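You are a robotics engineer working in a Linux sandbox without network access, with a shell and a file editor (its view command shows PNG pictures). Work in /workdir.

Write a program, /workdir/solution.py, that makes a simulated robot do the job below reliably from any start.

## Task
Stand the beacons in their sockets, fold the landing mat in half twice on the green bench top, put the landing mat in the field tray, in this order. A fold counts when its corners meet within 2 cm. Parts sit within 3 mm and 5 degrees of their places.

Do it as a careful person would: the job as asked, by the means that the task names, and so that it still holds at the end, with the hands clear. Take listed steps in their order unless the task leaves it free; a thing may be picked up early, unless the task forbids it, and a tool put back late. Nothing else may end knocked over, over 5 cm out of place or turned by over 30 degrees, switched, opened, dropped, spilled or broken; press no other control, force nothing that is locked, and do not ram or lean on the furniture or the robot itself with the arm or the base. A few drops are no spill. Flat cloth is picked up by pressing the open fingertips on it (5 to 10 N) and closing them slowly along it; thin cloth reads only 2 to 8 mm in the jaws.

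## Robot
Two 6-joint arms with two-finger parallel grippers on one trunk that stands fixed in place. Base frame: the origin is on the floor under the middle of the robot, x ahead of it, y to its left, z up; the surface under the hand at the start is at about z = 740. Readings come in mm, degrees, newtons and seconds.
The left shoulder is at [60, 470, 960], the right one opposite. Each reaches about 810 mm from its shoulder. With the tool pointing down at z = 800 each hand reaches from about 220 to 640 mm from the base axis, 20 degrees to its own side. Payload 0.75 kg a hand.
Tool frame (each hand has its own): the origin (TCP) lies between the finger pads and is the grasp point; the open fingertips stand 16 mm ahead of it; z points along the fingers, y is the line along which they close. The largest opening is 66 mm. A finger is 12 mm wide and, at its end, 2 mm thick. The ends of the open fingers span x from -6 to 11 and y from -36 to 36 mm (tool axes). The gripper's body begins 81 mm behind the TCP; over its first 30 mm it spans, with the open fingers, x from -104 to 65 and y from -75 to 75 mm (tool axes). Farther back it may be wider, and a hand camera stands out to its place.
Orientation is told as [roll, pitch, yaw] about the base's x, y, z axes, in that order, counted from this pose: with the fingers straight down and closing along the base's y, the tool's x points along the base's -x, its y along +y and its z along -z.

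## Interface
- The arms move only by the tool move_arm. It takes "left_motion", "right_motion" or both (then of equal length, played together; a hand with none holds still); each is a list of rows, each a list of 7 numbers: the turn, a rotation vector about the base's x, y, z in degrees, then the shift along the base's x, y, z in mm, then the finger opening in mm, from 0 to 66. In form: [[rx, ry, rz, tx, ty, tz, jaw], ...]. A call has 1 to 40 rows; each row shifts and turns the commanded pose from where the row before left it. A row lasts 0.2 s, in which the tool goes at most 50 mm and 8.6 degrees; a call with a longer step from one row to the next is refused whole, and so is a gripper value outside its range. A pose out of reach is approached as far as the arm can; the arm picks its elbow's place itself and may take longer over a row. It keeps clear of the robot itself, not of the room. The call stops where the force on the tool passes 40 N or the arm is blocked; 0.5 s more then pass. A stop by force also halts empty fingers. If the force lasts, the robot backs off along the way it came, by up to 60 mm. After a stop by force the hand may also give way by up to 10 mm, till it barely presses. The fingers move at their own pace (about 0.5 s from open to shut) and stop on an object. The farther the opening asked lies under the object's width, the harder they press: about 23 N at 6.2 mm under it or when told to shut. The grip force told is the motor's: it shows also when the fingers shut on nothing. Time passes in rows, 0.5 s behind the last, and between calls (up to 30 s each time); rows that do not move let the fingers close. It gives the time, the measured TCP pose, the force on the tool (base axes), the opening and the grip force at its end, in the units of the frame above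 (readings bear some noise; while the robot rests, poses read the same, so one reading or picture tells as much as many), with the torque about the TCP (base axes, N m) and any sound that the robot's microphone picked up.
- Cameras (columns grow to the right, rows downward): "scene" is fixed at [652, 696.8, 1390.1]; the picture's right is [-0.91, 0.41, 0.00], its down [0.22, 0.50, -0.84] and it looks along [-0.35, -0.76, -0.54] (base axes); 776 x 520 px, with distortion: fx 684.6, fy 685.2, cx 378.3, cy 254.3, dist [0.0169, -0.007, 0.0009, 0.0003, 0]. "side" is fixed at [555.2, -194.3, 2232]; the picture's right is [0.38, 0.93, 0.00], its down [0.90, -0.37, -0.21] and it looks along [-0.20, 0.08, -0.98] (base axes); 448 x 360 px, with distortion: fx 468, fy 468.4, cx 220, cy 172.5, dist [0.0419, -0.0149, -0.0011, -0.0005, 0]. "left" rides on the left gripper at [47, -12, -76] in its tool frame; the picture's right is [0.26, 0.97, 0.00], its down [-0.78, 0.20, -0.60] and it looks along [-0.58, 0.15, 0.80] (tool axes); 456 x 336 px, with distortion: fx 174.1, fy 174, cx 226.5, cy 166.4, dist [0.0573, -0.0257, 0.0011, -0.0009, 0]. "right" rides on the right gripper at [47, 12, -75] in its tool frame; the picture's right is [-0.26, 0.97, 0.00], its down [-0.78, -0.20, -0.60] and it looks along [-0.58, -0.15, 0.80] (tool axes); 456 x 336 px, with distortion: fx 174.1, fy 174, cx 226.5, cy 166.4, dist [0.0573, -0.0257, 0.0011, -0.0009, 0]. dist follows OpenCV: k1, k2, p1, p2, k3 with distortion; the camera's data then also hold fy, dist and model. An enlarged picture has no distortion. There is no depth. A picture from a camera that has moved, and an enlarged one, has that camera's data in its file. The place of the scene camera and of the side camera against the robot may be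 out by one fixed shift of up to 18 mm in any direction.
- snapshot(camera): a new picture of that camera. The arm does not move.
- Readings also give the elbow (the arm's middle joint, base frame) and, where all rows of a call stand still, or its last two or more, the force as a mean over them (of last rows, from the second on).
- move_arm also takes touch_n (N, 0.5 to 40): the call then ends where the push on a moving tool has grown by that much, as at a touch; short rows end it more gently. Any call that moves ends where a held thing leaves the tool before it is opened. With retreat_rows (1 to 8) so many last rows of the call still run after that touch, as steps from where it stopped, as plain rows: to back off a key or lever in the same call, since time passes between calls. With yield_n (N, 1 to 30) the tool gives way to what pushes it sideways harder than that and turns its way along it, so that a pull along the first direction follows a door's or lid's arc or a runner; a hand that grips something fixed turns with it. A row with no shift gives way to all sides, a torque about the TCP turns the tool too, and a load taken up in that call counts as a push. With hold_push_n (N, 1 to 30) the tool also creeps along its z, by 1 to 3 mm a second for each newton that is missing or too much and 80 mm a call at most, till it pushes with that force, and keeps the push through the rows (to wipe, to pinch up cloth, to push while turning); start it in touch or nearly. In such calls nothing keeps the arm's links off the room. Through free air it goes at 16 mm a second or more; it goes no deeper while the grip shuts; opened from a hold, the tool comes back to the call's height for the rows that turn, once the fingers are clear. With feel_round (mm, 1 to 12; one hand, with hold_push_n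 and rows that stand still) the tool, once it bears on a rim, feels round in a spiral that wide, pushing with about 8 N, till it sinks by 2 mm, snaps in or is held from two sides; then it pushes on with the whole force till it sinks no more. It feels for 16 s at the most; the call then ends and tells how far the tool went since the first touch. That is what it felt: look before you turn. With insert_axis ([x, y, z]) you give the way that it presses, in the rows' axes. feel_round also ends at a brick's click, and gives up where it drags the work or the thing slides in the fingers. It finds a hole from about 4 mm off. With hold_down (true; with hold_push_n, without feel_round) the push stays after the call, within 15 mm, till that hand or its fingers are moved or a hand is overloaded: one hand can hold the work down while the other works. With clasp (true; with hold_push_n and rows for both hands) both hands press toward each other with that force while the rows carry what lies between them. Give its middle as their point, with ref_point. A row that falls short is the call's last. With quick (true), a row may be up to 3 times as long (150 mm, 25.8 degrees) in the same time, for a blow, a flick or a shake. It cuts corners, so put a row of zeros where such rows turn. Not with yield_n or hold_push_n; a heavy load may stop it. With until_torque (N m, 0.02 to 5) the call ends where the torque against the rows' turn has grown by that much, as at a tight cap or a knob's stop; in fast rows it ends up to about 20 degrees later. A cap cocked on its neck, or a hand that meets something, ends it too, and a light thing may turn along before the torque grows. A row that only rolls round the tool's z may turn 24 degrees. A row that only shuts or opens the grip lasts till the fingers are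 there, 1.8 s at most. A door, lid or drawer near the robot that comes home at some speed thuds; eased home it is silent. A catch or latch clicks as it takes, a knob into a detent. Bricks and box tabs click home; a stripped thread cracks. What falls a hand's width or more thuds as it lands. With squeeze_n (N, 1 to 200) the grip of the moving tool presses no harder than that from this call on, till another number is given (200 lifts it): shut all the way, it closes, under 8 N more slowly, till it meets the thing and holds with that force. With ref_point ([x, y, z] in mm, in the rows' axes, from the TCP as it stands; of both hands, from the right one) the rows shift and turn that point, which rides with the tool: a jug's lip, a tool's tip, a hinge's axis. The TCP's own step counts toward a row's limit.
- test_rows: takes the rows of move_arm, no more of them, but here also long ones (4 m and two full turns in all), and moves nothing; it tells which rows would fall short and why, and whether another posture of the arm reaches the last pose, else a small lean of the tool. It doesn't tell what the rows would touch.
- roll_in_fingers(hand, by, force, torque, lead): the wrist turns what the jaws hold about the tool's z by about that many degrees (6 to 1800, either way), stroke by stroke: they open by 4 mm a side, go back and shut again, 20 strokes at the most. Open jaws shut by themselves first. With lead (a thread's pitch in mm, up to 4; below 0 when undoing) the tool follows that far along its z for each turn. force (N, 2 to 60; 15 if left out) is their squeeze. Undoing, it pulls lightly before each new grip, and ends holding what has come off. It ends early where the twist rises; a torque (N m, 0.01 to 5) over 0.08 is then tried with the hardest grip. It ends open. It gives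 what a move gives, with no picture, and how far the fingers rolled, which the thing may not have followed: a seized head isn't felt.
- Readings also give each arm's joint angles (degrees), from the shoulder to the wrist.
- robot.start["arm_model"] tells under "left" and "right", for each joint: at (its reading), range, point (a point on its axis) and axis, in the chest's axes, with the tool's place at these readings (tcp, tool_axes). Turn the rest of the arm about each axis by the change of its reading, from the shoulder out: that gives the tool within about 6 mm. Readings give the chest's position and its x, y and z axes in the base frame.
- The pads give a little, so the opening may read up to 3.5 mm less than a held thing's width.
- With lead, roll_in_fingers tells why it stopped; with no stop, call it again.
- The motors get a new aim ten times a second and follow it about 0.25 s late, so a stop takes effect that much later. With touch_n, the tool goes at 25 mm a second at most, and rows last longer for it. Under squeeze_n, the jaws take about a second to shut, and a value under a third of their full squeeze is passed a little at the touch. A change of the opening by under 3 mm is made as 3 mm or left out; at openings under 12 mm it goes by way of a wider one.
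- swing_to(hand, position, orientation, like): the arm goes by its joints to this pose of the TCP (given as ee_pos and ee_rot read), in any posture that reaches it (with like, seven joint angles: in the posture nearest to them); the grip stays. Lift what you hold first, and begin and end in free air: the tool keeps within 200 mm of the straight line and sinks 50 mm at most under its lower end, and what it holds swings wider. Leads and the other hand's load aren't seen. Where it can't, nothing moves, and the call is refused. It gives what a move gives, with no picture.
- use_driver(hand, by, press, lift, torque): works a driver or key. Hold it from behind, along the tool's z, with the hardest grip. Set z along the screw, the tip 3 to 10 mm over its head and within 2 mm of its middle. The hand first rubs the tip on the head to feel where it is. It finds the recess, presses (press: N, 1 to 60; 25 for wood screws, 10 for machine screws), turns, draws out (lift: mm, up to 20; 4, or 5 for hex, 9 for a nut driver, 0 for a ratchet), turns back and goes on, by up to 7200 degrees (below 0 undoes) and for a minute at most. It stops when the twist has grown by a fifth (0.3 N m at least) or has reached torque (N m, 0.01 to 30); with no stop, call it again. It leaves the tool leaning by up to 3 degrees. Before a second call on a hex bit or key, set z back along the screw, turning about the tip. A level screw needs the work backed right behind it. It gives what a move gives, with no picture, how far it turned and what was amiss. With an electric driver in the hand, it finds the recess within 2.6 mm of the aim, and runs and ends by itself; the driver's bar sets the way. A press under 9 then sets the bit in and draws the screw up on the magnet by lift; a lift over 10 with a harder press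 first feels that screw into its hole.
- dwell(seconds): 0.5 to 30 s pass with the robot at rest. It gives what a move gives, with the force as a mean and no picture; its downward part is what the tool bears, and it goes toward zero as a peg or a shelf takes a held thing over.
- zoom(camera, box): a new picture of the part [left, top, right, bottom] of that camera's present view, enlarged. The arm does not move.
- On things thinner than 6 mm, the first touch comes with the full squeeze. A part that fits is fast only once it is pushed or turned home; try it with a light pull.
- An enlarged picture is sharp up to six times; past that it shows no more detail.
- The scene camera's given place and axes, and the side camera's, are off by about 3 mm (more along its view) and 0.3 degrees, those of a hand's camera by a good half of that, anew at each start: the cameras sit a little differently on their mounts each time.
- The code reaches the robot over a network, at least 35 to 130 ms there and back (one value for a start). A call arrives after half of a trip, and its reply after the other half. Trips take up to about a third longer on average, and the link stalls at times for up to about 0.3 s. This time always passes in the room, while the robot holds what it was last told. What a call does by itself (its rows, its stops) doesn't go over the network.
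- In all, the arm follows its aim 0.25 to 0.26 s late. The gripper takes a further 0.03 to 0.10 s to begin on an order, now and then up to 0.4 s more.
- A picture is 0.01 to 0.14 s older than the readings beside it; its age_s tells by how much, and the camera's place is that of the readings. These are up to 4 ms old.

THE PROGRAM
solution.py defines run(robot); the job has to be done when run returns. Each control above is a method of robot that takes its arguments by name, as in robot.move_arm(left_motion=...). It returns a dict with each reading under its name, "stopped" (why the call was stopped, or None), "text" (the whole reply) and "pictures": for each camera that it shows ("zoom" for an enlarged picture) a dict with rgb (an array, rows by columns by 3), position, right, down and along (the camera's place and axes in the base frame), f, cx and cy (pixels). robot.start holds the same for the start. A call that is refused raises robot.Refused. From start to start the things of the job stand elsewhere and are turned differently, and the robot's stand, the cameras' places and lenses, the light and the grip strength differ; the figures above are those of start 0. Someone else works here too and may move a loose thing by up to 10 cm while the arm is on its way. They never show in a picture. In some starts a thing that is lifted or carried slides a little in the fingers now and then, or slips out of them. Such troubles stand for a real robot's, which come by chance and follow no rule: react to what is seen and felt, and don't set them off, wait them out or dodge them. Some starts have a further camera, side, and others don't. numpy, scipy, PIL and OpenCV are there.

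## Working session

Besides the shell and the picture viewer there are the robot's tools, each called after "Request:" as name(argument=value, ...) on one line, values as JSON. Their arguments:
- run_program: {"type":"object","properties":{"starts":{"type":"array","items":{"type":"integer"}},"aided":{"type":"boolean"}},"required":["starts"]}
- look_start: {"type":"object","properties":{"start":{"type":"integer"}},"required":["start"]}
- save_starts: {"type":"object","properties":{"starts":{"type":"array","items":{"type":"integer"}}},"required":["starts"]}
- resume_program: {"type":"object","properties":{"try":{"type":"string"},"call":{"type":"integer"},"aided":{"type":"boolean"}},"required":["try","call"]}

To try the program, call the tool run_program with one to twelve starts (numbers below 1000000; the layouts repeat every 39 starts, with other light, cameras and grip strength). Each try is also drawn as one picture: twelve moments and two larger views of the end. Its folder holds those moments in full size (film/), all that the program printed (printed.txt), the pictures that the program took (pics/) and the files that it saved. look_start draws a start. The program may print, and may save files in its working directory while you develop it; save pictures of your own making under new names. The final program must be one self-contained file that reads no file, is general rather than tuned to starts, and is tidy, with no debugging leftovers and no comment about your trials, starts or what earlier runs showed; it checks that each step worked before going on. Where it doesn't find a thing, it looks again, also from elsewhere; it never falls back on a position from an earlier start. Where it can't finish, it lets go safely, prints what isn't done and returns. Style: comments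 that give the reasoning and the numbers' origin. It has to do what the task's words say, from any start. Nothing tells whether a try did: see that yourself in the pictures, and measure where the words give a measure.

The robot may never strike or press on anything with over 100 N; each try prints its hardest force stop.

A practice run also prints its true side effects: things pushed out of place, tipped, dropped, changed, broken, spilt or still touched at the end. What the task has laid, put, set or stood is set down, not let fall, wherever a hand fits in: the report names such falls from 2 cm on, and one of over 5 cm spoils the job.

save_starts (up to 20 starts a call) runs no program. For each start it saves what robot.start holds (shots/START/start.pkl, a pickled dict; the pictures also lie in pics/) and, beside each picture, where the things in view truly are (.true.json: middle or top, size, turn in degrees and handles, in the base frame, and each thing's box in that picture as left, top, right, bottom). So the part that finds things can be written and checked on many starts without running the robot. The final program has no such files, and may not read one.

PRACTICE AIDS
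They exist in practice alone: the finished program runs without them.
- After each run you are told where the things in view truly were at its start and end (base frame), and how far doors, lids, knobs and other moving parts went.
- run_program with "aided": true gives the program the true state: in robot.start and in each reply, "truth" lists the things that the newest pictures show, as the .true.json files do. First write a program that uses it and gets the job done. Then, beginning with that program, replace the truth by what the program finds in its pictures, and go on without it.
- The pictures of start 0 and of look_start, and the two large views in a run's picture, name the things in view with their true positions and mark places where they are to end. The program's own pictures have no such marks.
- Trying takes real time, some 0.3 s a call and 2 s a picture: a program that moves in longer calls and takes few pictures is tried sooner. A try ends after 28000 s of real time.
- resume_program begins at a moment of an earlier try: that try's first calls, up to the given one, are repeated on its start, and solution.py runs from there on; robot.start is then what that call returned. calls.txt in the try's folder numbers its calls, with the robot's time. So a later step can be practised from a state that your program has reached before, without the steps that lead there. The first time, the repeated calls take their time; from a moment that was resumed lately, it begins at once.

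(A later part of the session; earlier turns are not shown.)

```bash
cd /workdir && ls dev; ls -d runs/016*; d=$(ls -d runs/016* | head -1); sed -n '/^def run/,$p' $d/solution.py | head -70; for d in runs/016_start*; do echo "== $d"; grep -vE "^ [0-9]+ t=|^  fit|^  dome|TEXT" $d/log.txt | cut -c1-190 | tail -12; done | head -110
```

```text
after.py
base0.py
c0.py
c1.py
cam.py
camerr.py
col.py
dec.py
e1.py
e10.py
e11.py
e12.py
e13.py
e14.py
e15.py
e16.py
e17.py
e18.py
e19.py
e2.py
e20.py
e21.py
e22.py
e23.py
e24.py
e3.py
e4.py
e5.py
e6.py
e7.py
e8.py
e9.py
f2.py
g1.py
h.py
ir.py
kin.py
kv.py
last.sh
lib.py
m.py
mock.py
mont.py
old_55_iron.py
old_60.py
old_60_027.py
old_60_028.py
old_60_029.py
old_60_030.py
old_60_035.py
old_60_midlift.py
p1.py
pio.py
reg.py
search.py
study.py
summ.py
t_b.py
t_kit.py
t_ly.py
t_ly2.py
t_mat.py
t_tray.py
tidy0.py
vis0.py
wb.py
runs/016_start1
runs/016_start10
runs/016_start11
runs/016_start14
runs/016_start17
runs/016_start19
runs/016_start20
runs/016_start24
runs/016_start26
runs/016_start35
runs/016_start5
runs/016_start7
def run(robot):
    k = STARTS.index(which(robot)); s = 'left'
    rig = Rig(robot); room = Room(rig); room.survey(); mat = room.look_at_mat(); t = true_mat()[:, :2]
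    cs = mat.corners(); c0 = min(cs, key=lambda c: norm(c.tip - t[0])); c3 = min(cs, key=lambda c: norm(c.tip - t[3]))
    e = unit(t[3] - t[0]); inw = -left_of(e)
    def rel(i, hold, tips): d = true_mat()[i] - tips; return rnd([-d[:2] @ hold.inward, -d[:2] @ way(hold.heading), d[2]])
    for j, where in enumerate(('c0', 130, 230, 'c3')):
        op, outside, push = COMBOS[(k * 4 + j + k // 4 + 5 * (k % 2 if where == 'c3' else 0)) % 16] if False else COMBOS[(k + 4 * j + (12 * 0)) % 16]
        if where == 'c0':
            def refine(view): return corner_hold(s, corner_near(view, c0), 12)
            hold = corner_hold(s, c0, 12)
        elif where == 'c3':
            def mk(c): hi = heading_of(c.inward); return Hold(c.tip + 12 * way(hi + 45), way(hi - 45), hi + 45)
            def refine(view): return mk(corner_near(view, c3))
            hold = mk(c3)
        else:
            hold = Hold(t[0] + where * e, inw, heading_of(e)); first = hold
            def refine(view): return edge_near(view, first)
        tag = str(where)
        hold, base = pinch1(rig, room, hold, refine, op, outside, push, tag)
        i = {'c0': 0, 'c3': 3}.get(where); inward = at_height(hold.inward, 0); got = rig.opening(s) > 0.9
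        if i is not None: held = rel(i, hold, rig.tips(s))
        if where == 'c3' and got:
            side = at_height(way(hold.heading), 0)
            rig.follow({s: [base.shifted(a * inward + 0.3 * a * side + h * UP) for a, h in ((30, 70), (100, 90), (170, 50), (200, 20))]}, step=25.0)
            rig.settle({s: base.shifted(200 * inward + 60 * side + 7 * UP)}, within=2.5, degrees=2)
        elif got:
            rig.go({s: base.shifted(45 * UP - 15 * inward)}, step=20.0); rig.settle({s: base.shifted(5 * UP - 18 * inward)}, within=2.5, degrees=2)
        tips = rig.tips(s); close_up(rig, tag + '_d')
        if i is not None: before = rel(i, hold, tips)
        rig.set_jaws({s: 20}); rig.go({s: rig.pose(s).shifted(70 * UP)}, step=20.0)
        v = rig.fixed_view('scene', np.array([tips - 40, tips + 40])); save(tag + '_e', v.rgb)
        if i is not None: tell('R', tag, op, outside, push, got, 'held', held, 'before', before, 'after', rel(i, hold, tips))
        room.cloth = edge_marks(rig.fixed_view('side', box((150, -250), (800, 600))), ORANGE, 9.0)
    rig.park()
== runs/016_start1
  TRUE mat [[299, 236, 740], [346, -116, 754], [617, 108, 741], [639, 288, 740]] top 772.0 open 0.85
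  TRUE mat [[293, 237, 740], [351, -113, 755], [618, 119, 741], [623, 296, 741]] top 772.0 open 0.83
  TRUE mat [[293, 237, 740], [351, -113, 755], [618, 119, 741], [623, 297, 741]] top 772.0 open 0.83
P 230 28 4 7 got 0.0 in -0.1 level 0.3
  TRUE mat [[293, 237, 740], [351, -113, 755], [618, 119, 741], [623, 296, 741]] top 772.0 open 0.83
  TRUE mat [[294, 237, 740], [351, -113, 755], [618, 119, 741], [622, 297, 741]] top 772.0 open 0.83
  corner [630, 266] was [648, 258] angle 83
  TRUE mat [[295, 237, 740], [351, -113, 755], [618, 118, 741], [623, 298, 745]] top 772.0 open 0.83
  TRUE mat [[312, 254, 740], [354, -98, 756], [631, 121, 741], [636, 290, 753]] top 772.0 open 0.81
P c3 36 4 7 got 0.0 in -2.7 level -1.1
  TRUE mat [[312, 254, 740], [354, -98, 756], [631, 121, 741], [635, 290, 754]] top 772.0 open 0.81
R c3 36 4 7 False held [29, 33, 2] before [29, 33, 2] after [28, 34, 3]
== runs/016_start10
  TRUE mat [[360, 353, 747], [265, 12, 752], [601, 117, 741], [687, 276, 740]] top 773.0 open 0.84
  TRUE mat [[360, 353, 747], [265, 13, 752], [601, 117, 741], [687, 276, 740]] top 773.0 open 0.84
  edge off -17.0
  TRUE mat [[364, 355, 746], [265, 15, 753], [601, 116, 741], [690, 274, 740]] top 773.0 open 0.84
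  TRUE mat [[362, 362, 740], [272, 20, 752], [606, 129, 741], [677, 292, 740]] top 773.0 open 0.82
  TRUE mat [[363, 362, 740], [272, 20, 752], [606, 129, 741], [677, 293, 740]] top 773.0 open 0.82
P 230 28 -5 12 got 0.0 in 0.4 level 0.2
  TRUE mat [[363, 362, 740], [272, 20, 753], [607, 128, 741], [681, 291, 740]] top 772.0 open 0.82
  corner [682, 237] was [716, 230] angle 143
  TRUE mat [[375, 366, 740], [275, 27, 752], [612, 125, 741], [692, 287, 746]] top 773.0 open 0.82
P c3 36 -5 12 got 0.0 in 39.4 level -2.2
R c3 36 -5 12 False held [34, 72, -22] before [34, 72, -22] after [34, 72, -22]
== runs/016_start11
  edge off -16.1
  TRUE mat [[272, 292, 745], [272, -61, 751], [563, 133, 741], [611, 306, 740]] top 774.0 open 0.86
  TRUE mat [[271, 304, 746], [271, -49, 750], [560, 146, 741], [599, 324, 740]] top 775.0 open 0.85
P 130 28 4 7 got 0.0 in 1.4 level 0.4
  TRUE mat [[271, 304, 746], [271, -49, 750], [561, 145, 741], [600, 325, 740]] top 775.0 open 0.85
  TRUE mat [[266, 309, 746], [281, -44, 751], [562, 165, 741], [571, 335, 740]] top 774.0 open 0.8
P 230 36 4 7 got 1.7 in 1.0 level 0.1
  TRUE mat [[277, 324, 746], [293, -28, 752], [576, 180, 741], [578, 354, 740]] top 773.0 open 0.8
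  TRUE mat [[277, 324, 746], [293, -28, 752], [576, 180, 741], [583, 355, 740]] top 773.0 open 0.81
  corner [611, 261] was [637, 271] angle 91
P c3 16 4 7 got 0.0 in -6.7 level -2.3
R c3 16 4 7 False held [-7, 109, -6] before [-7, 109, -6] after [-7, 109, -6]
== runs/016_start14
  edge off -24.2
  TRUE mat [[318, 250, 741], [284, -102, 751], [591, 68, 741], [646, 241, 740]] top 773.0 open 0.83
  TRUE mat [[313, 255, 741], [292, -99, 752], [594, 81, 741], [626, 257, 740]] top 773.0 open 0.82
P 230 36 4 12 got 1.6 in 0.5 level 0.2
  TRUE mat [[326, 265, 741], [294, -87, 753], [603, 82, 741], [639, 259, 740]] top 772.0 open 0.8
  TRUE mat [[326, 265, 741], [294, -87, 754], [603, 82, 741], [640, 259, 740]] top 772.0 open 0.8
  corner [644, 221] was [659, 203] angle 63
  TRUE mat [[330, 266, 741], [293, -85, 755], [606, 79, 741], [647, 256, 744]] top 772.0 open 0.81
  TRUE mat [[335, 270, 741], [298, -80, 756], [612, 82, 741], [654, 254, 753]] top 772.0 open 0.81
P c3 16 4 12 got 0.0 in -7.1 level -1.6
  TRUE mat [[335, 270, 741], [298, -80, 755], [611, 82, 741], [652, 248, 759]] top 772.0 open 0.81
R c3 16 4 12 False held [19, 45, 6] before [19, 45, 6] after [16, 40, 12]
== runs/016_start17
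  TRUE mat [[331, 276, 740], [316, -77, 752], [614, 108, 741], [658, 284, 740]] top 773.0 open 0.83
  TRUE mat [[326, 278, 740], [321, -74, 754], [616, 120, 741], [625, 293, 743]] top 772.0 open 0.79
  TRUE mat [[325, 278, 740], [321, -74, 754], [616, 120, 741], [626, 294, 742]] top 772.0 open 0.79
P 230 36 -5 7 got 0.0 in 1.4 level 0.5
  TRUE mat [[326, 278, 740], [321, -74, 754], [616, 119, 741], [628, 294, 741]] top 772.0 open 0.8
  corner [616, 246] was [671, 253] angle 77
  TRUE mat [[326, 278, 740], [321, -74, 754], [616, 119, 741], [627, 294, 744]] top 772.0 open 0.79
  TRUE mat [[326, 278, 740], [321, -74, 755], [616, 119, 741], [631, 293, 744]] top 772.0 open 0.8
  TRUE mat [[332, 283, 740], [324, -69, 755], [617, 123, 752], [627, 282, 758]] top 772.0 open 0.77
P c3 16 -5 7 got 0.0 in -2.2 level -0.4
  TRUE mat [[331, 283, 740], [324, -69, 755], [618, 124, 750], [631, 291, 747]] top 772.0 open 0.77
R c3 16 -5 7 False held [39, 41, 15] before [39, 41, 15] after [45, 48, 4]
== runs/016_start19
  TRUE mat [[291, 247, 751], [343, -100, 753], [593, 146, 741], [572, 317, 740]] top 773.0 open 0.78
P 230 36 -5 12 got 0.0 in 2.2 level 0.2
  TRUE mat [[291, 246, 752], [343, -100, 753], [593, 146, 741], [571, 317, 740]] top 773.0 open 0.78
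  TRUE mat [[291, 247, 753], [343, -100, 753], [594, 146, 741], [574, 319, 740]] top 773.0 open 0.78
  corner [589, 289] was [631, 279] angle 94
  TRUE mat [[291, 247, 753], [343, -100, 753], [594, 146, 741], [572, 319, 748]] top 773.0 open 0.78
  TRUE mat [[293, 247, 755], [343, -99, 753], [595, 146, 741], [578, 317, 743]] top 773.0 open 0.78
  TRUE mat [[296, 252, 752], [344, -95, 754], [599, 148, 741], [575, 320, 743]] top 773.0 open 0.78
P c3 16 -5 12 got 0.0 in -6.8 level -2.2
  TRUE mat [[296, 252, 752], [344, -95, 754], [599, 148, 741], [574, 320, 743]] top 773.0 open 0.78
  TRUE mat [[296, 252, 752], [344, -95, 754], [599, 148, 741], [579, 319, 742]] top 773.0 open 0.78
R c3 16 -5 12 False held [12, 50, -1] before [11, 50, -1] after [15, 47, -2]
== runs/016_start20
  TRUE mat [[317, 286, 745], [298, -67, 754], [598, 116, 741], [637, 292, 744]] top 773.0 open 0.81
  TRUE mat [[317, 286, 745], [298, -67, 754], [598, 116, 741], [637, 292, 745]] top 773.0 open 0.81
P 230 16 4 7 got 0.0 in 2.2 level 0.3
  TRUE mat [[317, 286, 745], [298, -67, 754], [598, 116, 741], [637, 292, 744]] top 774.0 open 0.81
  TRUE mat [[317, 286, 745], [298, -67, 754], [599, 116, 741], [637, 293, 745]] top 773.0 open 0.81
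  corner [633, 217] was [670, 238] angle 71
  TRUE mat [[317, 286, 745], [298, -67, 754], [599, 116, 741], [638, 291, 746]] top 773.0 open 0.81
  TRUE mat [[318, 286, 745], [299, -67, 755], [600, 116, 741], [639, 286, 749]] top 773.0 open 0.81
  TRUE mat [[318, 286, 745], [299, -67, 755], [600, 116, 741], [639, 286, 748]] top 773.0 open 0.81
P c3 22 4 7 got 0.0 in -3.7 level -1.4
  TRUE mat [[317, 285, 745], [299, -67, 755], [600, 117, 741], [636, 286, 752]] top 773.0 open 0.8
R c3 22 4 7 False held [25, 78, 3] before [25, 78, 3] after [22, 79, 7]
== runs/016_start24
  TRUE mat [[350, 294, 750], [262, -48, 751], [589, 78, 741], [662, 243, 740]] top 773.0 open 0.82
  TRUE mat [[350, 294, 750], [263, -47, 751], [590, 79, 741], [662, 244, 740]] top 773.0 open 0.82
P 130 36 4 12 got 1.6 in 2.1 level 0.5
  TRUE mat [[370, 311, 751], [259, -22, 752], [594, 82, 741], [676, 243, 740]] top 772.0 open 0.81
  TRUE mat [[370, 311, 749], [260, -22, 751], [594, 82, 741], [676, 242, 740]] top 772.0 open 0.81
  TRUE mat [[371, 311, 751], [260, -22, 752], [595, 82, 741], [679, 239, 740]] top 772.0 open 0.81
  TRUE mat [[371, 314, 749], [262, -21, 752], [597, 84, 741], [665, 252, 740]] top 773.0 open 0.79
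P 230 16 4 12 got 0.0 in 0.9 level 0.5
  TRUE mat [[366, 314, 749], [264, -22, 753], [598, 88, 741], [664, 258, 740]] top 773.0 open 0.8
  corner [659, 180] was [707, 178] angle 93
P c3 22 4 12 got 0.0 in 41.8 level -3.4
R c3 22 4 12 False held [-12, 84, -33] before [-12, 84, -33] after [-12, 84, -33]
== runs/016_start26
  TRUE mat [[375, 340, 740], [265, 9, 749], [598, 110, 741], [680, 271, 740]] top 772.0 open 0.8
  TRUE mat [[373, 341, 740], [264, 8, 749], [598, 110, 741], [681, 271, 740]] top 772.0 open 0.8
  TRUE mat [[373, 341, 740], [264, 8, 749], [599, 110, 741], [681, 271, 740]] top 772.0 open 0.8
  TRUE mat [[373, 341, 740], [264, 8, 750], [599, 110, 741], [682, 271, 740]] top 772.0 open 0.81
  TRUE mat [[366, 341, 740], [265, 5, 749], [597, 114, 741], [672, 275, 740]] top 772.0 open 0.8
```

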